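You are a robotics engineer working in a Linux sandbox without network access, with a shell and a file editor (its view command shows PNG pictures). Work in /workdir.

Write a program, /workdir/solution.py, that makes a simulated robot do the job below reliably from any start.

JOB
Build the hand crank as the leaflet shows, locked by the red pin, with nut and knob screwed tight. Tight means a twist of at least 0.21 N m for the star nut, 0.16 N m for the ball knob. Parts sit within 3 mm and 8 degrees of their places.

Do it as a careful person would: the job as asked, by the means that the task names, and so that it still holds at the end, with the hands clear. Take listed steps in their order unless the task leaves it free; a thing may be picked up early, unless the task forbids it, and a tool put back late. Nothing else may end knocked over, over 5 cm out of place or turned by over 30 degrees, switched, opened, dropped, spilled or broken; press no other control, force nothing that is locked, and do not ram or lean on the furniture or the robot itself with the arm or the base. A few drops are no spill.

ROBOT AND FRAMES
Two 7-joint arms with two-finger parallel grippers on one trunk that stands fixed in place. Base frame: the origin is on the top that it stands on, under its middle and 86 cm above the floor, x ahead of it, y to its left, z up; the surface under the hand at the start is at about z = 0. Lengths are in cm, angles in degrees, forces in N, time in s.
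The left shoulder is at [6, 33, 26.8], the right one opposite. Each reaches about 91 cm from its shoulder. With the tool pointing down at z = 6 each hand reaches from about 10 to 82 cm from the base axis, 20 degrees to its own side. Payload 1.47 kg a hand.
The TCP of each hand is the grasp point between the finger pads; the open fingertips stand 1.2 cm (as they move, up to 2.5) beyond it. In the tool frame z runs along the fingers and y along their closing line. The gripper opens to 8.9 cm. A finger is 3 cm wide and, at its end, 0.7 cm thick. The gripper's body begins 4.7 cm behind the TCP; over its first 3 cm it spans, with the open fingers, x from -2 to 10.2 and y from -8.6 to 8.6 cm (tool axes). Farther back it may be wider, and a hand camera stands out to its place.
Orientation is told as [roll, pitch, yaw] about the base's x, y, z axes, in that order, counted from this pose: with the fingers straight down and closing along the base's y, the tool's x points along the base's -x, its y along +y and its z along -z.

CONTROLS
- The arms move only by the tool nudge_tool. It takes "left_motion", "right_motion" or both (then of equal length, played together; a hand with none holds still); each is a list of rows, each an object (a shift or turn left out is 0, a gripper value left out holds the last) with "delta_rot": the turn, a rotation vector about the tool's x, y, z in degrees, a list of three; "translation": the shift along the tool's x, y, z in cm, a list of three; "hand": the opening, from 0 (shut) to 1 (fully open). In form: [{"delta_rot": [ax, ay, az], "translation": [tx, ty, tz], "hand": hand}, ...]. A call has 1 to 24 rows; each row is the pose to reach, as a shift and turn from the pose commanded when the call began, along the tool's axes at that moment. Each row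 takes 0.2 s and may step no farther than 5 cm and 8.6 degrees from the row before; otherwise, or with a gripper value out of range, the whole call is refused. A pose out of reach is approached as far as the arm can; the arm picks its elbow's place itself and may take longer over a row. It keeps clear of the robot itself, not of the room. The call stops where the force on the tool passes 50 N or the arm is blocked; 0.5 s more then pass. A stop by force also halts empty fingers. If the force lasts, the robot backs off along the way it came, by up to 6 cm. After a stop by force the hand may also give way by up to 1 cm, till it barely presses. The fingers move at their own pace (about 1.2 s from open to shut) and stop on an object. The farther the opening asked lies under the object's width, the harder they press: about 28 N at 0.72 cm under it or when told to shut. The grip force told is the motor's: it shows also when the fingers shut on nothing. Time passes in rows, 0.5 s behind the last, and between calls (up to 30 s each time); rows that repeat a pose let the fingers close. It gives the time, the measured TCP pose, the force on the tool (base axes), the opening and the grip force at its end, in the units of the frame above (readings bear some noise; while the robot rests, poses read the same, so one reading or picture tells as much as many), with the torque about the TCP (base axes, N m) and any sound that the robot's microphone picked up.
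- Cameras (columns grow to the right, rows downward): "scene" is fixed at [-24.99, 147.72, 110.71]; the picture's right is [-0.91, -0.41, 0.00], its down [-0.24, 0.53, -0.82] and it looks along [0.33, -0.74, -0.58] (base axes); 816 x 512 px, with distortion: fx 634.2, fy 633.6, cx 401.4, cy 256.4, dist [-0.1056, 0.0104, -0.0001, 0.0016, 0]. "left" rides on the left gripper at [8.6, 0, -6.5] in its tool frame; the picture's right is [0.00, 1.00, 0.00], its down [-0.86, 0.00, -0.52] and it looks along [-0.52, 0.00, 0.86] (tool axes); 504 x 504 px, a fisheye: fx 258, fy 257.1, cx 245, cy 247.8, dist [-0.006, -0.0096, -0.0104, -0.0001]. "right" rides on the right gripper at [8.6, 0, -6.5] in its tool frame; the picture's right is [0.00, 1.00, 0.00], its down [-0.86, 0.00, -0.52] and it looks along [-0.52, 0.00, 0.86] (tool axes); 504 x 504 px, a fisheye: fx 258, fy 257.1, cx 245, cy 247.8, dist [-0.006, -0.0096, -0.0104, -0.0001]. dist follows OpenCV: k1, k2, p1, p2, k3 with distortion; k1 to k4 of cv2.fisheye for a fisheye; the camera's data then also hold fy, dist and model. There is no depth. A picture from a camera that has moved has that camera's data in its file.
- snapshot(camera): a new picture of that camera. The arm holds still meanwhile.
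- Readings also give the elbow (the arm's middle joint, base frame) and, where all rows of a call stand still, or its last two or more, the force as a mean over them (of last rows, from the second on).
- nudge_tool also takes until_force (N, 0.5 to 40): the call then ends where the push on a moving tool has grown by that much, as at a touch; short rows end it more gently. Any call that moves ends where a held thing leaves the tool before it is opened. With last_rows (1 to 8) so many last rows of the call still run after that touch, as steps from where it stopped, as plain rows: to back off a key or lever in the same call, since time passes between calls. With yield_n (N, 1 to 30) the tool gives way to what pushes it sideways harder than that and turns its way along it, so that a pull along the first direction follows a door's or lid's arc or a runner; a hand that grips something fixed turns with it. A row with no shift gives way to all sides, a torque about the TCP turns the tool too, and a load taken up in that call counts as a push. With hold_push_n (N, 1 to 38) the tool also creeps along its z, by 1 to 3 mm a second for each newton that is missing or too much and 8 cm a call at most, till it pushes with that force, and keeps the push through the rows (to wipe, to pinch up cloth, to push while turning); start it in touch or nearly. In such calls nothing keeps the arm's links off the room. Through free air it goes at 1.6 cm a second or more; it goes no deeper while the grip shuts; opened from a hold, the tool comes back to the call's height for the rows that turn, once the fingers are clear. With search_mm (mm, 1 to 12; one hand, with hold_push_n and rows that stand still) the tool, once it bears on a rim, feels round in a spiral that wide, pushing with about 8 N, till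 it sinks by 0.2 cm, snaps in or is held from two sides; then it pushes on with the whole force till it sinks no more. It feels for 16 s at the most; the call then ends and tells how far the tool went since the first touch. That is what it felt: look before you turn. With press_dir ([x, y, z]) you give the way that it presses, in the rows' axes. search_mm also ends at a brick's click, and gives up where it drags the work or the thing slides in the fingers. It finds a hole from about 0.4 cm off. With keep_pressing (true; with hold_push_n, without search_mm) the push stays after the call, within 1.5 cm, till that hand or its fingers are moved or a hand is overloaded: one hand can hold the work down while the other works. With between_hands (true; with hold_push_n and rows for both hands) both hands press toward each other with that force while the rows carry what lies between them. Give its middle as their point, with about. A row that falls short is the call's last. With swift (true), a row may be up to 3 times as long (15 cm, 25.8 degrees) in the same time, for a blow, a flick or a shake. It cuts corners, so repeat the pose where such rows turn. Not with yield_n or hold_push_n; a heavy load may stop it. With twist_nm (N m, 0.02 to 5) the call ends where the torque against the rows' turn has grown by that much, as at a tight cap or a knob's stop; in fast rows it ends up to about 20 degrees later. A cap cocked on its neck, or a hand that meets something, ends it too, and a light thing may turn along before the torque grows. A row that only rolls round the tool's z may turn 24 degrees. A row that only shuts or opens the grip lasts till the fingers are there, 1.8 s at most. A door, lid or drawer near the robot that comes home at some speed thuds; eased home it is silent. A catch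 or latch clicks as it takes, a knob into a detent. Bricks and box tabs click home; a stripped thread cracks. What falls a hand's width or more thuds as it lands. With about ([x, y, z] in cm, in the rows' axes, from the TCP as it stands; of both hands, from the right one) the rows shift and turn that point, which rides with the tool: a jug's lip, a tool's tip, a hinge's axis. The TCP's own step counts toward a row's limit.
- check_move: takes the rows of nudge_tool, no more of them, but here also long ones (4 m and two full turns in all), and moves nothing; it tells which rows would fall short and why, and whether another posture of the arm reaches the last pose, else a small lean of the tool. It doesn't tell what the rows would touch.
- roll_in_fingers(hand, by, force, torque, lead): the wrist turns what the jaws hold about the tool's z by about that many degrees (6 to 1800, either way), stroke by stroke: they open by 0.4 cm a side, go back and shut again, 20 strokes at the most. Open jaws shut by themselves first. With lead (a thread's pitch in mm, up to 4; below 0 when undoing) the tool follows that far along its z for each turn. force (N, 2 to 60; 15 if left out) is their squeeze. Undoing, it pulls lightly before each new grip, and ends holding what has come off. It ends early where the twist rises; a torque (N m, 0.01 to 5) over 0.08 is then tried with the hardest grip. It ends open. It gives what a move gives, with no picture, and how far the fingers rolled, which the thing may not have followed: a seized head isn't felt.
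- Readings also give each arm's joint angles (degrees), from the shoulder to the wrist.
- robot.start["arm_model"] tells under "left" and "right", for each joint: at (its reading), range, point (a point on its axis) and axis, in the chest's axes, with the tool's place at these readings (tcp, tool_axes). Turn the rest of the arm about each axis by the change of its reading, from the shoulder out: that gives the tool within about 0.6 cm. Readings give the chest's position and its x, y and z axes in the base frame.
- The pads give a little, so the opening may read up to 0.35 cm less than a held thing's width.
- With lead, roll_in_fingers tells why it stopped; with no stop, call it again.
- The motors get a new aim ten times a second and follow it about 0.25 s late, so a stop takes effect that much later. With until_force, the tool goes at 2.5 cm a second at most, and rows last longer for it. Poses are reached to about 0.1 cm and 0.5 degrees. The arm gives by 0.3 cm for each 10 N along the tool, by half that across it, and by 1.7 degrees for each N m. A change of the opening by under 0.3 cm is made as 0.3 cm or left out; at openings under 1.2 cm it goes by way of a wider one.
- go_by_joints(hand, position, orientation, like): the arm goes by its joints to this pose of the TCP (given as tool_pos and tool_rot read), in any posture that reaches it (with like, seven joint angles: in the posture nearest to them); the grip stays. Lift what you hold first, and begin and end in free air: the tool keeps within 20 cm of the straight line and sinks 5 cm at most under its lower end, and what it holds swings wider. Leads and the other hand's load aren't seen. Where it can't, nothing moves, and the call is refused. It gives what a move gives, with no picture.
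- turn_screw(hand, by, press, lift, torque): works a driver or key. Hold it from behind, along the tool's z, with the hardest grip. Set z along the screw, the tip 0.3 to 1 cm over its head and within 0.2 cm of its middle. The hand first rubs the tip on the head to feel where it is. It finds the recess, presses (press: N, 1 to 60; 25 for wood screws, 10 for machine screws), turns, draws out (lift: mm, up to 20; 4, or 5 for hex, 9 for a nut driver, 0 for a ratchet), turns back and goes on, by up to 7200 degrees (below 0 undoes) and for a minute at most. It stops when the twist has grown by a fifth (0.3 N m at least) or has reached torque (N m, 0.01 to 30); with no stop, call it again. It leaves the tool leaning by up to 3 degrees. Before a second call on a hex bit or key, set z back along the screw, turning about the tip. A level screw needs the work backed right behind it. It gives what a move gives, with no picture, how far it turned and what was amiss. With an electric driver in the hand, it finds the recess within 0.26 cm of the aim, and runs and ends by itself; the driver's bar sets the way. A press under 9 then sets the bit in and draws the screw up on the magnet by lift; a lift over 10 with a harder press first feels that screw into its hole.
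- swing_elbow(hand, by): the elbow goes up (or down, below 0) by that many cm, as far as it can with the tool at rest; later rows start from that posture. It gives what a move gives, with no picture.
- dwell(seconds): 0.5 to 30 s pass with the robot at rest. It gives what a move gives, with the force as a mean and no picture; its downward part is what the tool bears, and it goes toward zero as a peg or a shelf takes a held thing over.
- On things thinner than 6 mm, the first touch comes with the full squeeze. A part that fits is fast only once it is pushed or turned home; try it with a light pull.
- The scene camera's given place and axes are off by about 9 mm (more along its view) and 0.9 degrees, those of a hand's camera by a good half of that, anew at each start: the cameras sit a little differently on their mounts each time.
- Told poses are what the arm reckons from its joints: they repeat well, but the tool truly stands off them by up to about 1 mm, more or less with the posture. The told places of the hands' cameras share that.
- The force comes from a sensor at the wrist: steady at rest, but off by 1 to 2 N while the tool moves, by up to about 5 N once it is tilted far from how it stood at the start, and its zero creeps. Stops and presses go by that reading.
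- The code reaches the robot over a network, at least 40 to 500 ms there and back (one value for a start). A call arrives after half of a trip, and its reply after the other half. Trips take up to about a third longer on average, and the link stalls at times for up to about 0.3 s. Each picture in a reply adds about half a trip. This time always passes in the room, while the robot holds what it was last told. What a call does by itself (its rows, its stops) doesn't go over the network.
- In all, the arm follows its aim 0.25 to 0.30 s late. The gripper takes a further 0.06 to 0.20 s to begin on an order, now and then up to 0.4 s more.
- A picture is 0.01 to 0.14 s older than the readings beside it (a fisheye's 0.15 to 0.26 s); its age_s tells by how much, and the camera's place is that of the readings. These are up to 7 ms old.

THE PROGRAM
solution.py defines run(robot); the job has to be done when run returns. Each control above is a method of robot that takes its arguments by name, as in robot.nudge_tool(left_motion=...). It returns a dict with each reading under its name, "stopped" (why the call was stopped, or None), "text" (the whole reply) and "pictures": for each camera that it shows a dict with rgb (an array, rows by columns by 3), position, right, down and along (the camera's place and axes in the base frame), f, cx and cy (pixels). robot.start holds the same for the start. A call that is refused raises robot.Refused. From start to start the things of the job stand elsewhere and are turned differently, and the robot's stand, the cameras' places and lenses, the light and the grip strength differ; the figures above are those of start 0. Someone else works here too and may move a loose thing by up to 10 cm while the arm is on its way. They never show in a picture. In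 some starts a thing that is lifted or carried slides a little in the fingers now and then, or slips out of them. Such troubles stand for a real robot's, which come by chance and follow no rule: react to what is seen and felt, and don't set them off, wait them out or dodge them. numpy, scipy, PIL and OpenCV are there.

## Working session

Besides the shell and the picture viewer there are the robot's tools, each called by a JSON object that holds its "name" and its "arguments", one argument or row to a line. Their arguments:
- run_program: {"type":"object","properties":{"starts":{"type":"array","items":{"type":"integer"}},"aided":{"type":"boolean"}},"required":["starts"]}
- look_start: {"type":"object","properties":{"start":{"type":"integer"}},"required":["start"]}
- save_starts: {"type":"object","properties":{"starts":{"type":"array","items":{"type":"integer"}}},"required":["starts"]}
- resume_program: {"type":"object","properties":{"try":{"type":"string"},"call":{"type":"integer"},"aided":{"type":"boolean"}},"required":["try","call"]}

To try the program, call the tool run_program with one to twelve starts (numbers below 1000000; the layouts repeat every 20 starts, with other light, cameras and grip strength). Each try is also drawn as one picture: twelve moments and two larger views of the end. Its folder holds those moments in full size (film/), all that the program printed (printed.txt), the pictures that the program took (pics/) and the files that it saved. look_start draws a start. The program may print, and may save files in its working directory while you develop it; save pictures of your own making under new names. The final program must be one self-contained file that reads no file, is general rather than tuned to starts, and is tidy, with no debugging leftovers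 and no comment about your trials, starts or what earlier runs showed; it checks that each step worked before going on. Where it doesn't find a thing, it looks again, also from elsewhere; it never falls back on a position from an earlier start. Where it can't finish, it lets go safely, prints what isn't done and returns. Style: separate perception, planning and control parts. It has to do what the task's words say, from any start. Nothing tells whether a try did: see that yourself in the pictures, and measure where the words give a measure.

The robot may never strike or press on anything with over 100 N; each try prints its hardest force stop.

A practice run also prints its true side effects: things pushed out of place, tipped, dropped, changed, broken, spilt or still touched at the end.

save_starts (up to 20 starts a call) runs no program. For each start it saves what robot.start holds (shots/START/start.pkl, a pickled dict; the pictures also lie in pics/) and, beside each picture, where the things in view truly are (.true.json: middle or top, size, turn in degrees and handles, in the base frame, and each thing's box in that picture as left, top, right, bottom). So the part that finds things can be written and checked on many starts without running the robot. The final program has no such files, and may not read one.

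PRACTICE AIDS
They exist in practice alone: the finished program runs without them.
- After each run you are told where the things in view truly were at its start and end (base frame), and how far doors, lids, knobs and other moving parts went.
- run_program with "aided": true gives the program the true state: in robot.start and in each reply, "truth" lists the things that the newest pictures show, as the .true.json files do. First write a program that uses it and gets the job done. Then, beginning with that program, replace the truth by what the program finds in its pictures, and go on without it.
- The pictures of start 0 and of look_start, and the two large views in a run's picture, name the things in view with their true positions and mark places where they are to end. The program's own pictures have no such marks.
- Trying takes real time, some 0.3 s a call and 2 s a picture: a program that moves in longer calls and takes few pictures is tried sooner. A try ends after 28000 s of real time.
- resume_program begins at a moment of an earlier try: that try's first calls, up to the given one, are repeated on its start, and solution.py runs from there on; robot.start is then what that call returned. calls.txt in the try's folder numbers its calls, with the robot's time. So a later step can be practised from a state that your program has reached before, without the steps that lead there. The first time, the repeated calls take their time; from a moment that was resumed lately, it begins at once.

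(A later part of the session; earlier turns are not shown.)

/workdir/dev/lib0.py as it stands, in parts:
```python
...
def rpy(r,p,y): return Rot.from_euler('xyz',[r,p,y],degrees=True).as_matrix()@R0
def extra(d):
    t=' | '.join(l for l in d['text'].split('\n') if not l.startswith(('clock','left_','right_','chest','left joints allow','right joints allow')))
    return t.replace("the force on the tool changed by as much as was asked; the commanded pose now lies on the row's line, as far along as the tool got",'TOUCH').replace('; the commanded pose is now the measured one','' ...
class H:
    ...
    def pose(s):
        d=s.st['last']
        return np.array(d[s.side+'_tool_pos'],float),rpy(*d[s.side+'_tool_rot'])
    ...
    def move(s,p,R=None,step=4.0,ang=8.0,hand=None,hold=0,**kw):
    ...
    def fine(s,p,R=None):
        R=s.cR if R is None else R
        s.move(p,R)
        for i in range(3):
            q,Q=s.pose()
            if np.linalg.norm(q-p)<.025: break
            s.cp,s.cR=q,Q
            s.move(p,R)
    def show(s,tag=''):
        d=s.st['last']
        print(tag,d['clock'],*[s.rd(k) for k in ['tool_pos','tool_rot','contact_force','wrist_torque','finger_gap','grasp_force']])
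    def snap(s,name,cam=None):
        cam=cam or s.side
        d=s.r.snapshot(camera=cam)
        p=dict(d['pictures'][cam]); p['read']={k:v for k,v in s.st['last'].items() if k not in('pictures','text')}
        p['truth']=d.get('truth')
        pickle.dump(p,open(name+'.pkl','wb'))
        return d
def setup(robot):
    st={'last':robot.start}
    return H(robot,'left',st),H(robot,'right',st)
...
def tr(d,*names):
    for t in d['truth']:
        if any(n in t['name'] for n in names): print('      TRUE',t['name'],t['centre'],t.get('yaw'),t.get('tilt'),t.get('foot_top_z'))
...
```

```bash
cd /workdir; cat runs/004_start1/printed.txt | cut -c1-220 | sed -n 1,110p
```

```text
 t 5.5 cmd [33. 33. 20.] [32.98, 32.96, 20.0] [-0.1, 0.1, -90.0] [0.0, -0.2, 0.1] [0.02, 0.0, 0.0] 8.89 0.0 [-12.3, -40.7, 11.3, 155.6, 8.0, 64.8, 82.9]
   EXTRA stopped in row 13 (left hand): the force on the tool changed by as much as was asked; the commanded pose now lies on the row's line, as far along as the tool got
touch 8.9 t 11.8 cmd [30.97 33.97  4.5 ] [30.97, 33.97, 4.5] [0.0, 0.0, -89.8] [0.1, -0.1, 0.1] [0.0, 0.03, 0.0] 8.89 0.1 [-12.9, -20.4, 13.9, 172.7, 10.3, 27.5, 81.2]
    dwell 
 t 13.0 cmd [30.98 33.97  4.5 ] [30.98, 33.97, 4.5] [-0.1, 0.1, -89.8] [0.2, -0.2, 0.1] [0.02, 0.03, 0.0] 8.89 0.0 [-12.9, -20.4, 13.9, 172.7, 10.3, 27.5, 81.2]
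 t 13.9 cmd [31. 34.  8.] [30.93, 34.0, 7.97] [0.0, 0.1, -90.3] [0.2, 0.0, 0.2] [0.0, 0.03, 0.0] 8.89 0.0 [-12.4, -29.9, 12.8, 171.3, 10.2, 38.4, 80.4]
   EXTRA stopped in row 13 (left hand): the force on the tool changed by as much as was asked; the commanded pose now lies on the row's line, as far along as the tool got
touch 3.4 t 19.8 cmd [31.   34.02  5.72] [31.0, 34.02, 5.72] [0.0, 0.0, -90.3] [-0.1, -0.2, 1.1] [0.03, 0.0, -0.01] 3.43 0.1 [-12.7, -23.9, 13.5, 172.3, 10.4, 31.4, 80.4]
    dwell 
 t 20.9 cmd [31.   34.02  5.72] [31.0, 34.02, 5.72] [0.0, 0.0, -90.3] [-0.1, -0.1, 1.1] [0.02, 0.0, -0.01] 3.43 0.0 [-12.7, -23.9, 13.5, 172.3, 10.4, 31.4, 80.4]
 t 21.8 cmd [31. 34.  8.] [30.99, 33.99, 8.01] [0.2, 0.1, -89.8] [0.3, -0.4, -0.3] [0.07, 0.04, 0.0] 3.43 0.0 [-12.6, -30.0, 13.0, 171.4, 10.4, 38.3, 80.8]
   EXTRA stopped in row 13 (left hand): the force on the tool changed by as much as was asked; the commanded pose now lies on the row's line, as far along as the tool got
touch 1.8 t 27.2 cmd [30.98 34.01  5.79] [30.98, 34.01, 5.79] [0.1, 0.1, -89.8] [0.4, 0.0, 0.6] [0.01, 0.05, -0.01] 1.85 0.2 [-12.8, -24.3, 13.7, 172.5, 10.6, 31.5, 80.9]
    dwell 
 t 28.4 cmd [30.98 34.01  5.79] [30.98, 34.01, 5.79] [0.2, 0.1, -89.8] [0.2, -0.1, 0.7] [0.01, 0.04, -0.01] 1.85 0.1 [-12.8, -24.3, 13.7, 172.5, 10.6, 31.5, 80.9]
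 t 29.4 cmd [31. 34.  8.] [31.0, 33.99, 7.98] [-0.1, -0.2, -90.1] [0.4, -0.3, 0.0] [0.05, 0.06, -0.01] 1.85 0.1 [-12.6, -29.7, 12.8, 171.1, 10.5, 38.5, 80.2]
step t 30.2 cmd [31.02 34.02  8.  ] [31.0, 34.0, 8.0] [-0.1, -0.2, -90.1] [0.3, -0.2, 0.2] [0.03, 0.05, -0.01] 1.85 0.1 [-12.6, -29.7, 12.8, 171.1, 10.4, 38.6, 80.2]
step t 31.1 cmd [31.04 34.04  8.  ] [31.07, 34.01, 7.99] [-0.1, -0.2, -90.1] [0.4, 0.0, 0.0] [0.0, 0.06, -0.01] 1.85 0.1 [-12.7, -29.4, 12.8, 170.9, 10.4, 38.5, 80.2]
step t 32.0 cmd [31.06 34.06  8.  ] [31.07, 34.0, 8.0] [-0.1, -0.2, -90.1] [0.2, 0.0, 0.0] [0.0, 0.04, -0.01] 1.85 0.0 [-12.7, -29.4, 12.8, 170.9, 10.4, 38.5, 80.2]
step t 32.9 cmd [31.08 34.08  8.  ] [31.06, 34.09, 7.99] [-0.1, -0.2, -90.1] [0.3, 0.0, 0.3] [0.0, 0.05, -0.01] 1.85 0.0 [-12.8, -29.4, 12.7, 170.9, 10.3, 38.5, 80.1]
      TRUE bronze thrust washer [26.8, 38.0, 4.3] -90.0 0 [4.1, 4.5]
bronze at t 44.1 cmd [26.8  38.    6.34] [26.74, 38.03, 6.35] [-0.2, 0.1, -90.0] [0.2, -0.2, 0.2] [0.03, 0.02, 0.0] 4.93 0.0 [-17.3, -36.5, 5.8, 178.9, 5.3, 37.8, 73.1]
bronze grip t 45.8 cmd [26.8  38.    6.34] [26.74, 38.04, 6.35] [-0.2, -0.3, -90.0] [0.1, -0.3, 0.4] [0.05, 0.02, 0.0] 3.41 28.3 [-17.3, -36.4, 5.3, 178.8, 5.5, 37.9, 72.6]
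bronze up t 47.5 cmd [26.8  38.    9.34] [26.77, 38.03, 9.35] [-0.2, -0.3, -90.0] [0.4, -0.2, -0.6] [0.03, 0.06, 0.0] 3.41 27.9 [-17.5, -44.1, 5.1, 176.5, 5.1, 47.9, 72.7]
      TRUE bronze thrust washer [26.7, 38.0, 7.3] -90.0 0 [7.1, 7.5]
bronze over t 55.5 cmd [36.3  26.   15.44] [36.24, 25.97, 15.5] [-0.3, 0.2, -90.0] [0.5, -0.2, 0.1] [0.04, 0.06, 0.0] 3.41 28.1 [-10.3, -28.0, 23.3, 154.0, 13.2, 53.1, 92.4]
      TRUE bronze thrust washer [36.2, 25.9, 13.4] -90.0 0 [13.2, 13.6]
bronze down t 62.2 cmd [36.3  26.   13.04] [36.26, 25.98, 13.05] [-0.3, 0.2, -90.0] [0.5, 0.7, 0.1] [0.04, -0.05, -0.01] 3.41 28.1 [-10.5, -24.8, 24.4, 156.2, 13.3, 47.7, 92.7]
bronze down t 68.5 cmd [36.3  26.   10.64] [36.28, 25.99, 10.69] [-0.3, 0.2, -90.0] [0.7, 0.3, 0.0] [0.0, 0.04, 0.01] 3.41 27.9 [-10.9, -21.0, 25.5, 158.0, 13.1, 42.2, 93.2]
   EXTRA stopped in row 16 (left hand): the force on the tool changed by as much as was asked; the commanded pose now lies on the row's line, as far along as the tool got
bronze down t 72.5 cmd [36.28 25.98  9.25] [36.28, 25.98, 9.25] [-0.3, 0.2, -90.0] [0.7, 0.5, -0.5] [-0.01, 0.06, 0.0] 3.41 27.4 [-11.3, -18.4, 26.2, 158.9, 12.6, 38.7, 93.7]
      TRUE bronze thrust washer [36.3, 26.0, 7.1] -90.0 0 [6.9, 7.4]
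      TRUE bronze thrust washer [36.3, 26.0, 6.8] -90.0 0 [6.6, 7.0]
      TRUE brass bushing [30.3, 45.5, 5.2] -90.0 0 [3.3, 7.1]
bushing at t 87.0 cmd [30.3 45.5  7.8] [30.27, 45.47, 7.83] [0.2, -0.2, -90.0] [0.0, 0.2, -0.1] [-0.04, 0.01, 0.01] 3.28 0.1 [-25.8, -23.0, -1.8, 167.3, -0.7, 35.6, 63.1]
bushing grip t 88.5 cmd [30.3 45.5  7.8] [30.27, 45.48, 7.82] [0.2, -0.2, -90.0] [0.2, 0.3, -0.1] [-0.04, 0.04, 0.0] 1.8 28.2 [-25.8, -22.9, -1.8, 167.3, -0.7, 35.6, 63.1]
bushing up t 90.4 cmd [30.3 45.5 10.8] [30.3, 45.5, 10.82] [-0.2, -0.2, -89.9] [0.1, 0.1, -0.5] [-0.02, 0.03, -0.01] 1.8 27.5 [-26.0, -28.4, -1.5, 165.0, -0.9, 43.7, 63.4]
      TRUE brass bushing [30.3, 45.5, 8.1] -90.0 0 [6.2, 10.0]
bushing over t 97.1 cmd [36.3 26.  17.7] [36.29, 26.0, 17.75] [0.1, 0.1, -89.9] [0.2, 0.1, -0.5] [-0.01, 0.03, 0.0] 1.8 28.0 [-11.6, -30.8, 23.5, 151.9, 13.9, 57.5, 91.4]
      TRUE brass bushing [36.3, 26.1, 15.1] -90.0 0 [13.2, 17.0]
bushing down t 103.6 cmd [36.3 26.  15.3] [36.28, 25.97, 15.29] [0.1, 0.1, -89.9] [0.1, -0.2, -0.4] [0.03, 0.01, 0.01] 1.8 28.1 [-11.6, -28.3, 24.7, 154.4, 14.3, 52.4, 91.7]
bushing down t 110.0 cmd [36.3 26.  12.9] [36.29, 25.98, 12.89] [0.1, 0.1, -89.9] [0.1, 0.3, -0.4] [-0.05, 0.02, 0.01] 1.8 27.6 [-11.9, -25.0, 25.8, 156.6, 14.5, 47.1, 92.0]
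   EXTRA stopped in row 15 (left hand): the force on the tool changed by as much as was asked; the commanded pose now lies on the row's line, as far along as the tool got
bushing down t 114.0 cmd [36.28 25.96 11.57] [36.28, 25.96, 11.57] [0.1, 0.1, -89.9] [0.1, 0.2, 0.5] [-0.05, 0.01, 0.0] 1.8 27.8 [-12.0, -23.0, 26.5, 157.6, 14.4, 44.1, 92.3]
      TRUE brass bushing [36.3, 26.0, 8.9] -90.0 0 [7.0, 10.8]
      TRUE brass bushing [36.3, 26.0, 8.9] -90.0 0 [7.0, 10.8]
      TRUE chain sprocket [38.3, 39.0, 5.1] -90.0 0 [3.3, 7.0]
sprocket at t 129.6 cmd [38.3 39.   8. ] [38.32, 39.03, 7.92] [-0.2, 0.0, -89.9] [0.2, -0.1, -0.1] [0.01, 0.04, 0.01] 3.87 0.2 [-22.4, -11.0, 12.4, 156.5, 4.0, 34.5, 76.5]
sprocket grip t 131.3 cmd [38.3 39.   8. ] [38.32, 39.03, 7.94] [-0.2, 0.0, -89.9] [0.2, -0.2, 0.1] [0.02, 0.03, 0.0] 2.4 28.4 [-22.4, -11.0, 12.4, 156.5, 4.1, 34.5, 76.5]
sprocket up t 133.0 cmd [38.3 39.  11. ] [38.31, 39.03, 10.97] [-0.2, 0.0, -89.9] [0.7, 0.3, -1.4] [-0.05, 0.11, 0.0] 2.4 28.2 [-21.9, -16.2, 11.8, 154.8, 4.9, 41.4, 75.8]
      TRUE chain sprocket [38.3, 39.0, 8.2] -90.0 0 [6.3, 10.0]
sprocket over t 139.2 cmd [36.3 26.  17.9] [36.19, 26.04, 17.91] [0.4, 0.5, -90.0] [0.4, -0.1, -1.6] [0.01, 0.06, 0.0] 2.4 27.3 [-11.5, -31.5, 23.7, 152.1, 13.7, 57.6, 91.6]
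      TRUE chain sprocket [36.2, 26.0, 15.1] -90.0 1 [13.2, 17.0]
sprocket down t 145.8 cmd [36.3 26.  15.5] [36.24, 26.0, 15.58] [0.4, 0.5, -90.0] [0.5, 0.1, -1.2] [-0.02, 0.07, 0.01] 2.4 28.0 [-11.6, -29.0, 24.8, 154.5, 14.1, 52.7, 91.8]
   EXTRA stopped in row 12 (left hand): the force on the tool changed by as much as was asked; the commanded pose now lies on the row's line, as far along as the tool got
sprocket down t 149.0 cmd [36.2  26.   14.58] [36.2, 26.0, 14.58] [0.4, 0.5, -90.0] [0.0, -0.1, -2.3] [0.01, 0.01, 0.0] 2.4 27.6 [-11.6, -27.8, 25.3, 155.5, 14.2, 50.6, 91.9]
      TRUE chain sprocket [36.2, 26.0, 11.8] -90.0 1 [9.9, 13.7]
    nudge_tool the left tool went since the first touch: [-0.1, 0.18, -0.19] | stopped in row 3 (left hand): it sank and bears again, or is held from two sides; the commanded pose is now the measured one
sprocket search t 157.7 cmd [36.16 26.19 14.35] [36.16, 26.19, 14.35] [0.9, -0.2, -90.2] [0.4, -0.2, -2.2] [0.04, 0.04, 0.0] 2.4 27.9 [-11.3, -28.1, 24.5, 156.3, 15.0, 49.7, 90.8]
   EXTRA stopped in row 3 (left hand): the force on the tool changed by as much as was asked; the commanded pose now lies on the row's line, as far along as the tool got
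sprocket down t 159.0 cmd [36.17 26.19 14.34] [36.17, 26.19, 14.34] [0.9, -0.3, -90.2] [0.3, -0.2, -2.4] [0.02, 0.04, 0.0] 2.4 28.1 [-11.3, -28.1, 24.4, 156.3, 15.0, 49.7, 90.7]
      TRUE chain sprocket [36.2, 26.1, 11.6] -90.0 1 [9.6, 13.5]
    nudge_tool the left tool went since the first touch: [-0.11, -0.34, -0.33]
sprocket search t 176.3 cmd [36.11 25.84 14.  ] [36.11, 25.84, 14.0] [1.3, 0.8, -92.5] [-1.3, 2.7, 9.1] [0.08, 0.07, 0.06] 2.4 28.5 [-10.7, -27.9, 25.4, 156.8, 14.1, 48.5, 90.4]
   EXTRA stopped in row 3 (left hand): the force on the tool changed by as much as was asked; the commanded pose now lies on the row's line, as far along as the tool got
sprocket down t 177.5 cmd [36.09 25.84 14.04] [36.09, 25.84, 14.04] [1.1, 1.0, -91.5] [2.2, 1.0, -1.4] [0.05, -0.06, 0.01] 2.4 27.7 [-10.9, -27.9, 25.6, 156.6, 14.0, 48.8, 91.3]
      TRUE chain sprocket [36.1, 25.8, 11.2] -92.0 2 [9.3, 13.2]
    nudge_tool the left tool went since the first touch: [0.17, 0.12, -0.28]
sprocket search t 194.9 cmd [36.26 25.94 13.73] [36.26, 25.94, 13.73] [-0.2, 1.3, -90.5] [0.5, 4.0, 4.1] [0.05, 0.1, -0.01] 2.4 28.0 [-11.8, -26.0, 26.1, 155.5, 13.1, 49.3, 92.8]
   EXTRA stopped in row 2 (left hand): the force on the tool changed by as much as was asked; the commanded pose now lies on the row's line, as far along as the tool got
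sprocket down t 196.0 cmd [36.24 25.93 13.73] [36.24, 25.93, 13.73] [0.0, 1.4, -90.4] [2.9, 3.9, -0.2] [0.0, 0.02, 0.0] 2.4 28.0 [-11.8, -26.2, 26.2, 155.6, 13.0, 49.2, 93.0]
      TRUE chain sprocket [36.2, 26.0, 10.9] -90.0 1 [9.0, 12.9]
    nudge_tool the left tool went since the first touch: [-0.04, 0.06, -0.3]
sprocket search t 213.5 cmd [36.2  26.02 13.43] [36.2, 26.02, 13.43] [0.0, 0.0, -91.6] [-0.6, -0.8, 5.8] [-0.03, 0.03, 0.01] 2.4 27.8 [-11.1, -25.9, 24.8, 156.3, 14.2, 48.3, 90.3]
   EXTRA stopped in row 2 (left hand): the force on the tool changed by as much as was asked; the commanded pose now lies on the row's line, as far along as the tool got
sprocket down t 214.6 cmd [36.16 26.03 13.43] [36.16, 26.03, 13.43] [0.2, 0.0, -91.6] [2.5, 0.6, -0.4] [0.01, 0.01, 0.01] 2.4 27.5 [-11.0, -26.1, 24.8, 156.5, 14.2, 48.2, 90.3]
      TRUE chain sprocket [36.2, 26.0, 10.6] -92.0 0 [8.8, 12.5]
    nudge_tool the left tool went since the first touch: [0.01, 0.18, -0.25] | stopped in row 3 (left hand): it sank and bears again, or is held from two sides; the commanded pose is now the measured one
sprocket search t 225.3 cmd [36.19 26.2  13.17] [36.19, 26.2, 13.17] [0.2, -0.7, -92.5] [2.2, -0.9, -2.3] [-0.07, 0.03, 0.0] 2.4 27.4 [-10.8, -25.7, 23.9, 156.8, 14.6, 47.6, 88.5]
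   EXTRA stopped in row 3 (left hand): the force on the tool changed by as much as was asked; the commanded pose now lies on the row's line, as far along as the tool got
sprocket down t 226.6 cmd [36.2  26.21 13.18] [36.2, 26.21, 13.18] [0.2, -0.6, -92.5] [1.2, -0.1, -2.2] [-0.05, 0.02, 0.01] 2.4 28.1 [-10.8, -25.7, 23.9, 156.8, 14.6, 47.6, 88.6]
      TRUE chain sprocket [36.2, 26.1, 10.4] -92.0 1 [8.5, 12.3]
    nudge_tool the left tool went since the first touch: [-0.04, -0.29, -0.05] | stopped in row 3 (left hand): it sank and bears again, or is held from two sides; the commanded pose is now the measured one
sprocket search t 233.7 cmd [36.23 25.89 13.11] [36.23, 25.89, 13.11] [0.5, -0.1, -91.8] [0.3, 0.6, -1.8] [0.0, 0.05, 0.0] 2.4 28.1 [-10.8, -25.7, 24.8, 156.9, 14.4, 47.2, 90.2]
   EXTRA stopped in row 3 (left hand): the force on the tool changed by as much as was asked; the commanded pose now lies on the row's line, as far along as the tool got
sprocket down t 234.9 cmd [36.24 25.88 13.12] [36.24, 25.88, 13.12] [0.5, -0.1, -91.8] [0.5, 0.2, -1.7] [-0.03, 0.08, 0.0] 2.4 28.6 [-10.8, -25.7, 24.8, 156.8, 14.4, 47.2, 90.2]
      TRUE chain sprocket [36.3, 25.9, 10.3] -92.0 0 [8.5, 12.2]
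    nudge_tool the left tool went since the first touch: [-0.12, 0.31, -0.06] | stopped in row 3 (left hand): it sank and bears again, or is held from two sides; the commanded pose is now the measured one
sprocket search t 242.5 cmd [36.16 26.21 13.06] [36.16, 26.21, 13.06] [1.4, -0.7, -92.0] [1.3, -0.2, -2.2] [-0.05, 0.03, 0.01] 2.4 28.0 [-10.4, -26.6, 23.9, 158.0, 15.2, 46.1, 88.9]
   EXTRA stopped in row 3 (left hand): the force on the tool changed by as much as was asked; the commanded pose now lies on the row's line, as far along as the tool got
sprocket down t 243.8 cmd [36.16 26.21 13.05] [36.16, 26.21, 13.05] [1.4, -0.7, -92.0] [1.1, 0.1, -1.9] [-0.04, 0.04, 0.01] 2.4 28.1 [-10.4, -26.6, 23.9, 158.0, 15.1, 46.1, 88.9]
      TRUE chain sprocket [36.2, 26.2, 10.2] -92.0 1 [8.3, 12.2]
    nudge_tool the left tool went since the first touch: [0.08, -0.34, -0.12] | stopped in row 3 (left hand): it sank and bears again, or is held from two sides; the commanded pose is now the measured one
sprocket search t 255.7 cmd [36.29 25.88 12.9 ] [36.29, 25.88, 12.9] [1.9, 0.4, -92.3] [0.4, 0.2, -1.9] [0.01, 0.08, 0.01] 2.4 27.8 [-10.4, -26.3, 25.2, 158.0, 14.4, 45.2, 90.3]
   EXTRA stopped in row 3 (left hand): the force on the tool changed by as much as was asked; the commanded pose now lies on the row's line, as far along as the tool got
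sprocket down t 256.9 cmd [36.27 25.88 12.89] [36.27, 25.88, 12.89] [1.9, 0.4, -92.3] [0.5, 0.1, -1.9] [-0.02, 0.08, 0.01] 2.4 27.8 [-10.3, -26.3, 25.2, 158.0, 14.4, 45.2, 90.3]
      TRUE chain sprocket [36.4, 25.9, 10.1] -92.0 2 [8.2, 12.0]
    nudge_tool the left tool went since the first touch: [-0.2, 0.3, -0.05] | stopped in row 3 (left hand): it sank and bears again, or is held from two sides; the commanded pose is now the measured one
sprocket search t 264.6 cmd [36.12 26.18 12.82] [36.12, 26.18, 12.82] [2.6, -0.4, -92.8] [1.1, -1.0, -2.3] [-0.03, 0.08, 0.01] 2.4 28.2 [-9.8, -27.2, 24.0, 159.2, 15.3, 44.4, 88.4]
   EXTRA stopped in row 3 (left hand): the force on the tool changed by as much as was asked; the commanded pose now lies on the row's line, as far along as the tool got
sprocket down t 265.8 cmd [36.15 26.18 12.82] [36.15, 26.18, 12.82] [2.2, -0.3, -92.6] [0.5, 0.0, -2.1] [-0.06, 0.04, 0.0] 2.4 27.8 [-10.0, -26.9, 24.1, 158.8, 15.1, 44.8, 88.7]
      TRUE chain sprocket [36.2, 26.1, 10.0] -93.0 2 [8.1, 12.0]
    nudge_tool the left tool went since the first touch: [-0.04, -0.27, -0.03] | stopped in row 3 (left hand): it sank and bears again, or is held from two sides; the commanded pose is now the measured one
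sprocket search t 271.5 cmd [36.16 25.9  12.8 ] [36.16, 25.9, 12.8] [2.3, 0.2, -92.0] [0.4, 1.1, 0.2] [-0.02, 0.12, 0.0] 2.4 27.6 [-10.1, -26.8, 25.0, 158.7, 14.8, 44.6, 90.2]
   EXTRA stopped in row 3 (left hand): the force on the tool changed by as much as was asked; the commanded pose now lies on the row's line, as far along as the tool got
sprocket down t 272.8 cmd [36.16 25.9  12.8 ] [36.16, 25.9, 12.8] [2.0, 0.1, -91.9] [0.0, 0.5, 0.1] [-0.05, 0.02, -0.01] 2.4 28.2 [-10.2, -26.6, 25.0, 158.5, 14.8, 44.8, 90.3]
      TRUE chain sprocket [36.3, 25.9, 10.0] -92.0 2 [8.1, 11.9]
    nudge_tool the left tool went since the first touch: [-0.12, 0.28, -0.09] | stopped in row 3 (left hand): it sank and bears again, or is held from two sides; the commanded pose is now the measured one
sprocket search t 280.7 cmd [36.07 26.19 12.71] [36.07, 26.19, 12.71] [2.5, -0.8, -91.7] [0.8, -0.6, -2.2] [-0.04, 0.07, 0.0] 2.4 28.2 [-9.8, -27.2, 23.9, 159.4, 15.8, 44.2, 89.0]
   EXTRA stopped in row 3 (left hand): the force on the tool changed by as much as was asked; the commanded pose now lies on the row's line, as far along as the tool got
```

```bash
cd /workdir; cat > dev/e6.py <<'EOF'
def rowcall(L,rows,**kw):
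    d=L.r.nudge_tool(left_motion=rows,**kw); L.st['last']=d; L.cp,L.cR=L.pose()
    if extra(d): print('   EXTRA',extra(d))
    return d
def run(robot):
    L,R=setup(robot)
    Y=rpy(0,0,-90); S=(36.3,26.0)
    L.fine([*S,16.2],Y); L.show('over')
    d=L.move([*S,14.6],Y,step=.1,until_force=3); L.show('touch')
    z0=L.pose()[0][2]
    for k in range(8):
        a=1.8; ang=k*math.radians(90+45/2.)
        u=np.array([math.cos(ang),math.sin(ang),0])
        seq=[0,0,.5,1,.5,0,-.5,-1,-.5,0,0,0]
        rowcall(L,[{'delta_rot':(u*a*s).tolist()} for s in seq],hold_push_n=18,about=[0,0,4.4]); L.show('rock')
        if L.pose()[0][2]<z0-3.75: break
    tr(L.snap('x'),'sprock','bush','mount')
EOF
cat dev/lib0.py dev/e6.py > solution.py
```

```text
(no output)
```

{"name": "resume_program", "arguments": {
  "try": "004_start1",
  "call": 112,
  "aided": true
}}

```text
start 1: the program ran to its end; ended at 171 s after 14 calls; force stops 0; side effects: crank sprocket is still touched; picture: runs/014_start1/film.png
truly, at the start (base frame, cm): bronze thrust washer middle [26.8, 38.0, 4.3], turned -90.0 degrees; brass bushing middle [30.3, 45.5, 5.2], turned -90.0 degrees; chain sprocket middle [38.3, 39.0, 5.1], turned -90.0 degrees; crank arm middle [41.8, 2.2, 4.5], turned -90.0 degrees; steel top washer middle [25.8, 30.0, 4.2], turned -90.0 degrees; lock pin middle [31.3, -3.5, 6.9], turned -90.0 degrees; star nut middle [26.3, 12.0, 4.1], turned -90.0 degrees; ball knob middle [28.3, 4.0, 5.3], turned -90.0 degrees; nut middle [58.4, 41.8, 37.6], turned 102.0 degrees; wing nut middle [58.4, 32.0, 38.1], turned 102.0 degrees; plywood sample middle [30.0, 61.0, 0.6], turned 90.0 degrees; bottom third sixteen-drawer parts cabinet drawer middle [61.3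, 40.2, 38.9], slid to 0.0 (shut 0.0, open 12.5); bottom right sixteen-drawer parts cabinet drawer middle [61.3, 30.5, 38.9], slid to 0.0 (shut 0.0, open 12.5); crank mount middle [36.3, 21.0, 8.1], turned -90.0 degrees; crank leaflet middle [58.0, 18.0, 13.0], turned -90.0 degrees; crank parts board middle [34.3, 21.0, 4.3], turned -90.0 degrees
truly, at the end (base frame, cm): bronze thrust washer middle [36.3, 25.9, 6.8], turned -90.0 degrees; brass bushing middle [36.4, 26.0, 8.9], turned -90.0 degrees; chain sprocket middle [36.7, 25.9, 12.6], turned -90.0 degrees; crank arm middle [41.8, 2.2, 4.5], turned -90.0 degrees; steel top washer middle [25.8, 30.0, 4.2], turned -90.0 degrees; lock pin middle [31.3, -3.5, 6.9], turned -90.0 degrees; star nut middle [26.3, 12.0, 4.1], turned -90.0 degrees; ball knob middle [28.3, 4.0, 5.3], turned -90.0 degrees; crank mount middle [36.3, 21.0, 8.1], turned -90.0 degrees; crank parts board middle [34.3, 21.0, 4.3], turned -90.0 degrees; crank leaflet middle [58.0, 18.0, 13.0], turned -90.0 degrees; nail middle [56.0, -25.0, 8.1], slid to 0.0 (shut 0.0, open 3.6); burred steel strip middle [41.0, -25.0, 0.3], turned 86.0 degrees; block with a started nail middle [56.0, -25.0, 3.2], turned 83.0 degrees; corded drill middle [39.1, -50.1, 3.1], turned 180.0 degrees; drill chuck middle [50.6, -43.5, 3.1], turned to 0.0 degrees (shut 0.0, open 360.0)
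truly, parts that move: bottom third sixteen-drawer parts cabinet drawer slides from 0 (shut) to 125 (open) mm: 0 at the start, 0 to 0 on the way, 0 at the end; bottom right sixteen-drawer parts cabinet drawer slides from 0 (shut) to 125 (open) mm: 0 at the start, 0 to 0 on the way, 0 at the end; nail slides from 0 (shut) to 36 (open) mm: 0 at the start, 0 to 0 on the way, 0 at the end; drill chuck turns from 0 (shut) to 360 (open) degrees: 0 at the start, 0 to 0 on the way, 0 at the end
over 142.9 [36.27, 26.01, 16.16] [0.0, -0.1, -90.0] [0.4, 0.1, -1.2] [-0.01, 0.05, 0.0] 2.4 27.5
   EXTRA stopped in row 10 (left hand): TOUCH
touch 145.7 [36.32, 26.02, 15.5] [-0.1, -0.1, -90.0] [0.2, -0.2, -1.7] [0.03, 0.02, 0.0] 2.4 27.9
rock 148.8 [36.6, 25.95, 15.43] [0.4, 0.1, -90.1] [-2.4, 0.7, 14.6] [0.02, 0.19, 0.0] 2.4 27.9
rock 151.8 [36.67, 25.91, 15.41] [0.3, 0.1, -90.1] [-3.7, 0.6, 17.0] [-0.01, 0.25, 0.01] 2.4 27.9
rock 154.9 [36.67, 25.9, 15.41] [0.3, 0.1, -90.1] [-3.2, 1.1, 16.7] [-0.02, 0.29, 0.0] 2.4 27.9
rock 158.0 [36.67, 25.88, 15.41] [0.4, 0.0, -90.2] [-3.1, 1.1, 16.3] [0.02, 0.27, 0.01] 2.4 27.7
rock 161.1 [36.66, 25.91, 15.41] [0.7, -0.2, -90.2] [-1.7, -0.3, 16.2] [-0.13, 0.21, 0.01] 2.4 27.7
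rock 164.2 [36.69, 25.92, 15.4] [0.3, -0.2, -90.1] [-2.4, 0.1, 16.2] [-0.1, 0.24, 0.01] 2.4 27.7
rock 167.2 [36.66, 25.9, 15.41] [0.7, -0.1, -90.1] [-1.8, 0.2, 15.9] [-0.18, 0.24, 0.0] 2.4 27.9
rock 170.3 [36.68, 25.91, 15.4] [0.6, -0.2, -90.1] [-1.5, 0.3, 15.9] [-0.11, 0.15, 0.0] 2.4 28.2
      TRUE brass bushing [36.4, 26.0, 8.9] -90.0 0 [7.0, 10.8]
      TRUE chain sprocket [36.7, 25.9, 12.6] -90.0 1 [10.7, 14.5]
      TRUE crank mount [36.3, 21.0, 8.1] -90.0 0 [3.3, 12.9]
```

```bash
cd /workdir; cat > dev/e6.py <<'EOF'
def rowcall(L,rows,**kw):
    d=L.r.nudge_tool(left_motion=rows,**kw); L.st['last']=d; L.cp,L.cR=L.pose()
    if extra(d): print('   EXTRA',extra(d))
    return d
def run(robot):
    L,R=setup(robot)
    Y=rpy(0,0,-90); S=(36.3,26.0)
    L.fine([*S,16.2],Y); L.show('over')
    d=L.move([*S,14.6],Y,step=.1,until_force=3); L.show('touch')
    z0=L.pose()[0][2]
    rowcall(L,[{}]*2,hold_push_n=4,search_mm=2); L.show('search')
    q,Q=L.pose(); L.move(q,Y,about=[0,0,4.4]); L.show('level')
    tr(L.snap('x'),'sprock','bush','mount')
    for k in range(8):
        a=1.8; ang=k*math.radians(90+45/2.)
        u=np.array([math.cos(ang),math.sin(ang),0])
        seq=[0,0,.5,1,.5,0,-.5,-1,-.5,0,0,0]
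        rowcall(L,[{'delta_rot':(u*a*s).tolist()} for s in seq],hold_push_n=18,about=[0,0,4.4]); L.show('rock')
        if L.pose()[0][2]<z0-3.75: break
    tr(L.snap('x'),'sprock','bush','mount')
EOF
cat dev/lib0.py dev/e6.py > solution.py
```

```text
(no output)
```

{"name": "resume_program", "arguments": {
  "try": "004_start1",
  "call": 112,
  "aided": true
}}

```text
start 1: the program ran to its end; ended at 188 s after 15 calls; force stops 0; side effects: crank sprocket is still touched; picture: runs/015_start1/film.png
truly, at the start (base frame, cm): bronze thrust washer middle [26.8, 38.0, 4.3], turned -90.0 degrees; brass bushing middle [30.3, 45.5, 5.2], turned -90.0 degrees; chain sprocket middle [38.3, 39.0, 5.1], turned -90.0 degrees; crank arm middle [41.8, 2.2, 4.5], turned -90.0 degrees; steel top washer middle [25.8, 30.0, 4.2], turned -90.0 degrees; lock pin middle [31.3, -3.5, 6.9], turned -90.0 degrees; star nut middle [26.3, 12.0, 4.1], turned -90.0 degrees; ball knob middle [28.3, 4.0, 5.3], turned -90.0 degrees; nut middle [58.4, 41.8, 37.6], turned 102.0 degrees; wing nut middle [58.4, 32.0, 38.1], turned 102.0 degrees; plywood sample middle [30.0, 61.0, 0.6], turned 90.0 degrees; bottom third sixteen-drawer parts cabinet drawer middle [61.3, 40.2, 38.9], slid to 0.0 (shut 0.0, open 12.5); bottom right sixteen-drawer parts cabinet drawer middle [61.3, 30.5, 38.9], slid to 0.0 (shut 0.0, open 12.5); crank mount middle [36.3, 21.0, 8.1], turned -90.0 degrees; crank leaflet middle [58.0, 18.0, 13.0], turned -90.0 degrees; crank parts board middle [34.3, 21.0, 4.3], turned -90.0 degrees
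truly, at the end (base frame, cm): bronze thrust washer middle [36.3, 26.0, 6.8], turned -90.0 degrees; brass bushing middle [36.3, 26.0, 8.9], turned -90.0 degrees; chain sprocket middle [36.4, 25.9, 12.0], turned -89.0 degrees; crank arm middle [41.8, 2.2, 4.5], turned -90.0 degrees; steel top washer middle [25.8, 30.0, 4.2], turned -90.0 degrees; lock pin middle [31.3, -3.5, 6.9], turned -90.0 degrees; star nut middle [26.3, 12.0, 4.1], turned -90.0 degrees; ball knob middle [28.3, 4.0, 5.3], turned -90.0 degrees; crank mount middle [36.3, 21.0, 8.1], turned -90.0 degrees; crank parts board middle [34.3, 21.0, 4.3], turned -90.0 degrees; crank leaflet middle [58.0, 18.0, 13.0], turned -90.0 degrees; nail middle [56.0, -25.0, 8.1], slid to 0.0 (shut 0.0, open 3.6); burred steel strip middle [41.0, -25.0, 0.3], turned 86.0 degrees; block with a started nail middle [56.0, -25.0, 3.2], turned 83.0 degrees; corded drill middle [39.1, -50.1, 3.1], turned 180.0 degrees; drill chuck middle [50.6, -43.5, 3.1], turned to 0.0 degrees (shut 0.0, open 360.0)
truly, parts that move: bottom third sixteen-drawer parts cabinet drawer slides from 0 (shut) to 125 (open) mm: 0 at the start, 0 to 0 on the way, 0 at the end; bottom right sixteen-drawer parts cabinet drawer slides from 0 (shut) to 125 (open) mm: 0 at the start, 0 to 0 on the way, 0 at the end; nail slides from 0 (shut) to 36 (open) mm: 0 at the start, 0 to 0 on the way, 0 at the end; drill chuck turns from 0 (shut) to 360 (open) degrees: 0 at the start, 0 to 0 on the way, 0 at the end
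over 141.2 [36.29, 26.02, 16.19] [0.0, -0.1, -90.0] [0.2, 0.0, -1.4] [0.0, 0.03, 0.0] 2.4 27.7
   EXTRA stopped in row 13 (left hand): TOUCH
touch 144.6 [36.3, 26.03, 15.07] [-0.1, -0.1, -90.0] [0.0, 0.0, -1.7] [-0.01, 0.01, 0.01] 2.4 27.6
   EXTRA the left tool went since the first touch: [-0.14, -0.08, -0.13]
search 161.8 [36.22, 25.94, 14.95] [-0.1, 0.1, -91.1] [-0.6, 0.3, 4.7] [0.01, 0.12, 0.02] 2.4 27.6
level 162.7 [36.26, 26.02, 14.95] [0.0, -0.5, -89.4] [-0.6, -0.6, 4.9] [-0.07, 0.09, -0.01] 2.4 27.9
      TRUE brass bushing [36.2, 26.0, 8.9] -90.0 0 [7.0, 10.8]
      TRUE chain sprocket [36.2, 25.9, 12.1] -89.0 1 [10.2, 14.0]
      TRUE crank mount [36.3, 21.0, 8.1] -90.0 0 [3.3, 12.9]
rock 166.0 [36.33, 25.92, 14.77] [0.1, 0.3, -89.5] [-4.9, 2.3, 17.9] [0.17, 0.29, 0.0] 2.4 27.7
rock 169.1 [36.33, 25.91, 14.73] [-0.1, -0.3, -89.1] [-4.6, 0.0, 18.2] [-0.03, 0.39, 0.03] 2.4 27.7
rock 172.2 [36.37, 25.93, 14.74] [-0.3, -0.2, -89.3] [-3.2, -1.0, 15.9] [0.06, 0.42, 0.03] 2.4 28.2
rock 175.2 [36.36, 25.9, 14.74] [0.0, 0.1, -89.4] [-4.7, -0.4, 18.1] [0.11, 0.36, 0.04] 2.4 28.1
rock 178.3 [36.39, 25.92, 14.74] [-0.2, -0.1, -89.3] [-4.3, -0.5, 17.8] [0.01, 0.33, 0.02] 2.4 27.5
rock 181.4 [36.38, 25.91, 14.73] [0.0, 0.0, -89.5] [-1.2, 0.3, 14.9] [0.07, 0.32, 0.01] 2.4 27.6
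rock 184.4 [36.38, 25.91, 14.73] [0.1, 0.1, -89.3] [-1.6, 0.2, 14.6] [0.09, 0.26, 0.02] 2.4 27.6
rock 187.5 [36.38, 25.94, 14.73] [0.3, -0.4, -89.4] [-2.8, -0.3, 16.6] [-0.01, 0.29, 0.02] 2.4 28.1
      TRUE brass bushing [36.3, 26.0, 8.9] -90.0 0 [7.0, 10.8]
      TRUE chain sprocket [36.4, 25.9, 12.0] -89.0 2 [10.0, 14.0]
      TRUE crank mount [36.3, 21.0, 8.1] -90.0 0 [3.3, 12.9]
```

```bash
cd /workdir; cat > dev/e6.py <<'EOF'
def rowcall(L,rows,**kw):
    d=L.r.nudge_tool(left_motion=rows,**kw); L.st['last']=d; L.cp,L.cR=L.pose()
    if extra(d): print('   EXTRA',extra(d))
    return d
def run(robot):
    L,R=setup(robot)
    Y=rpy(0,0,-90); S=(36.3,26.0)
    z0=15.5
    L.show('start')
    rowcall(L,[{'translation':(Y.T@[-.25,0,0]).tolist()}]*3,hold_push_n=16); L.show('ff')
    for k in range(10):
        a=2.0; ang=k*math.radians(90+45/2.)+math.pi/2
        u=np.array([math.cos(ang),math.sin(ang),0])
        seq=[0,.5,1,1,.5,0,-.5,-1,-1,-.5,0,0,0]
        rowcall(L,[{'delta_rot':(Y.T@u*a*s).tolist()} for s in seq],hold_push_n=18,about=[0,0,10]); L.show('rock')
        if L.pose()[0][2]<z0-3.75: break
    tr(L.snap('x'),'sprock','bush','mount')
EOF
cat dev/lib0.py dev/e6.py > solution.py; cat runs/015_start1/calls.txt | tail -18
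```

```text
110 138.4 s nudge_tool
111 139.2 s nudge_tool
112 139.4 s snapshot
113 140.4 s nudge_tool
114 141.2 s nudge_tool
115 144.6 s nudge_tool
116 161.8 s nudge_tool
117 162.7 s nudge_tool
118 162.9 s snapshot
119 166.0 s nudge_tool
120 169.1 s nudge_tool
121 172.2 s nudge_tool
122 175.2 s nudge_tool
123 178.3 s nudge_tool
124 181.4 s nudge_tool
125 184.4 s nudge_tool
126 187.5 s nudge_tool
127 187.7 s snapshot
```

{"name": "resume_program", "arguments": {
  "try": "015_start1",
  "call": 118,
  "aided": true
}}

```text
start 1: the program ran to its end; ended at 197 s after 12 calls; force stops 0; side effects: crank sprocket is still touched; picture: runs/016_start1/film.png
truly, at the start (base frame, cm): bronze thrust washer middle [26.8, 38.0, 4.3], turned -90.0 degrees; brass bushing middle [30.3, 45.5, 5.2], turned -90.0 degrees; chain sprocket middle [38.3, 39.0, 5.1], turned -90.0 degrees; crank arm middle [41.8, 2.2, 4.5], turned -90.0 degrees; steel top washer middle [25.8, 30.0, 4.2], turned -90.0 degrees; lock pin middle [31.3, -3.5, 6.9], turned -90.0 degrees; star nut middle [26.3, 12.0, 4.1], turned -90.0 degrees; ball knob middle [28.3, 4.0, 5.3], turned -90.0 degrees; nut middle [58.4, 41.8, 37.6], turned 102.0 degrees; wing nut middle [58.4, 32.0, 38.1], turned 102.0 degrees; plywood sample middle [30.0, 61.0, 0.6], turned 90.0 degrees; bottom third sixteen-drawer parts cabinet drawer middle [61.3, 40.2, 38.9], slid to 0.0 (shut 0.0, open 12.5); bottom right sixteen-drawer parts cabinet drawer middle [61.3, 30.5, 38.9], slid to 0.0 (shut 0.0, open 12.5); crank mount middle [36.3, 21.0, 8.1], turned -90.0 degrees; crank leaflet middle [58.0, 18.0, 13.0], turned -90.0 degrees; crank parts board middle [34.3, 21.0, 4.3], turned -90.0 degrees
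truly, at the end (base frame, cm): bronze thrust washer middle [36.3, 26.0, 6.8], turned -90.0 degrees; brass bushing middle [36.3, 26.0, 8.9], turned -90.0 degrees; chain sprocket middle [36.3, 25.8, 12.0], turned -89.0 degrees; crank arm middle [41.8, 2.2, 4.5], turned -90.0 degrees; steel top washer middle [25.8, 30.0, 4.2], turned -90.0 degrees; lock pin middle [31.3, -3.5, 6.9], turned -90.0 degrees; star nut middle [26.3, 12.0, 4.1], turned -90.0 degrees; ball knob middle [28.3, 4.0, 5.3], turned -90.0 degrees; crank mount middle [36.3, 21.0, 8.1], turned -90.0 degrees; crank parts board middle [34.3, 21.0, 4.3], turned -90.0 degrees; crank leaflet middle [58.0, 18.0, 13.0], turned -90.0 degrees; nail middle [56.0, -25.0, 8.1], slid to 0.0 (shut 0.0, open 3.6); burred steel strip middle [41.0, -25.0, 0.3], turned 86.0 degrees; block with a started nail middle [56.0, -25.0, 3.2], turned 83.0 degrees; corded drill middle [39.1, -50.1, 3.1], turned 180.0 degrees; drill chuck middle [50.6, -43.5, 3.1], turned to 0.0 degrees (shut 0.0, open 360.0)
truly, parts that move: bottom third sixteen-drawer parts cabinet drawer slides from 0 (shut) to 125 (open) mm: 0 at the start, 0 to 0 on the way, 0 at the end; bottom right sixteen-drawer parts cabinet drawer slides from 0 (shut) to 125 (open) mm: 0 at the start, 0 to 0 on the way, 0 at the end; nail slides from 0 (shut) to 36 (open) mm: 0 at the start, 0 to 0 on the way, 0 at the end; drill chuck turns from 0 (shut) to 360 (open) degrees: 0 at the start, 0 to 0 on the way, 0 at the end
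start 162.9 [36.24, 25.99, 14.95] [0.0, -0.5, -89.4] [-0.5, -0.7, 4.8] [-0.06, 0.1, 0.0] 2.4 27.8
ff 164.2 [36.23, 25.97, 14.89] [0.4, -0.5, -89.4] [0.9, 0.8, 13.0] [-0.03, 0.14, -0.01] 2.4 27.7
rock 167.5 [36.25, 25.93, 14.81] [0.6, 0.0, -89.4] [-0.9, 0.7, 15.7] [0.11, 0.1, -0.01] 2.4 27.8
rock 170.8 [36.27, 25.91, 14.78] [0.3, 0.0, -89.4] [-0.4, 0.7, 15.7] [0.17, 0.18, 0.0] 2.4 27.9
rock 174.1 [36.27, 25.91, 14.74] [0.0, -0.4, -89.4] [-0.7, -1.2, 15.7] [0.01, 0.25, 0.03] 2.4 27.9
rock 177.3 [36.28, 25.91, 14.73] [0.5, -0.4, -89.4] [-0.8, -0.7, 16.7] [-0.04, 0.27, 0.05] 2.4 28.0
rock 180.6 [36.27, 25.88, 14.71] [0.2, 0.3, -89.3] [-0.7, 0.4, 17.7] [0.15, 0.3, -0.01] 2.4 28.1
rock 183.9 [36.24, 25.89, 14.7] [0.5, -0.2, -89.3] [-0.2, -0.2, 15.1] [0.0, 0.2, 0.02] 2.4 27.3
rock 187.2 [36.31, 25.87, 14.69] [0.3, 0.0, -89.2] [-0.7, 0.9, 15.9] [-0.03, 0.22, 0.03] 2.4 27.9
rock 190.5 [36.27, 25.91, 14.69] [0.5, -0.4, -89.4] [-0.5, -1.6, 15.0] [-0.01, 0.17, 0.02] 2.4 27.9
rock 193.7 [36.29, 25.91, 14.67] [0.1, -0.4, -89.4] [-1.1, -1.9, 17.5] [0.03, 0.28, 0.0] 2.4 28.0
rock 197.0 [36.31, 25.86, 14.67] [0.4, 0.0, -89.4] [-0.9, 0.6, 17.3] [0.04, 0.28, 0.01] 2.4 27.7
      TRUE brass bushing [36.3, 26.0, 8.9] -90.0 0 [7.0, 10.8]
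      TRUE chain sprocket [36.3, 25.8, 12.0] -89.0 3 [9.9, 14.0]
      TRUE crank mount [36.3, 21.0, 8.1] -90.0 0 [3.3, 12.9]
```

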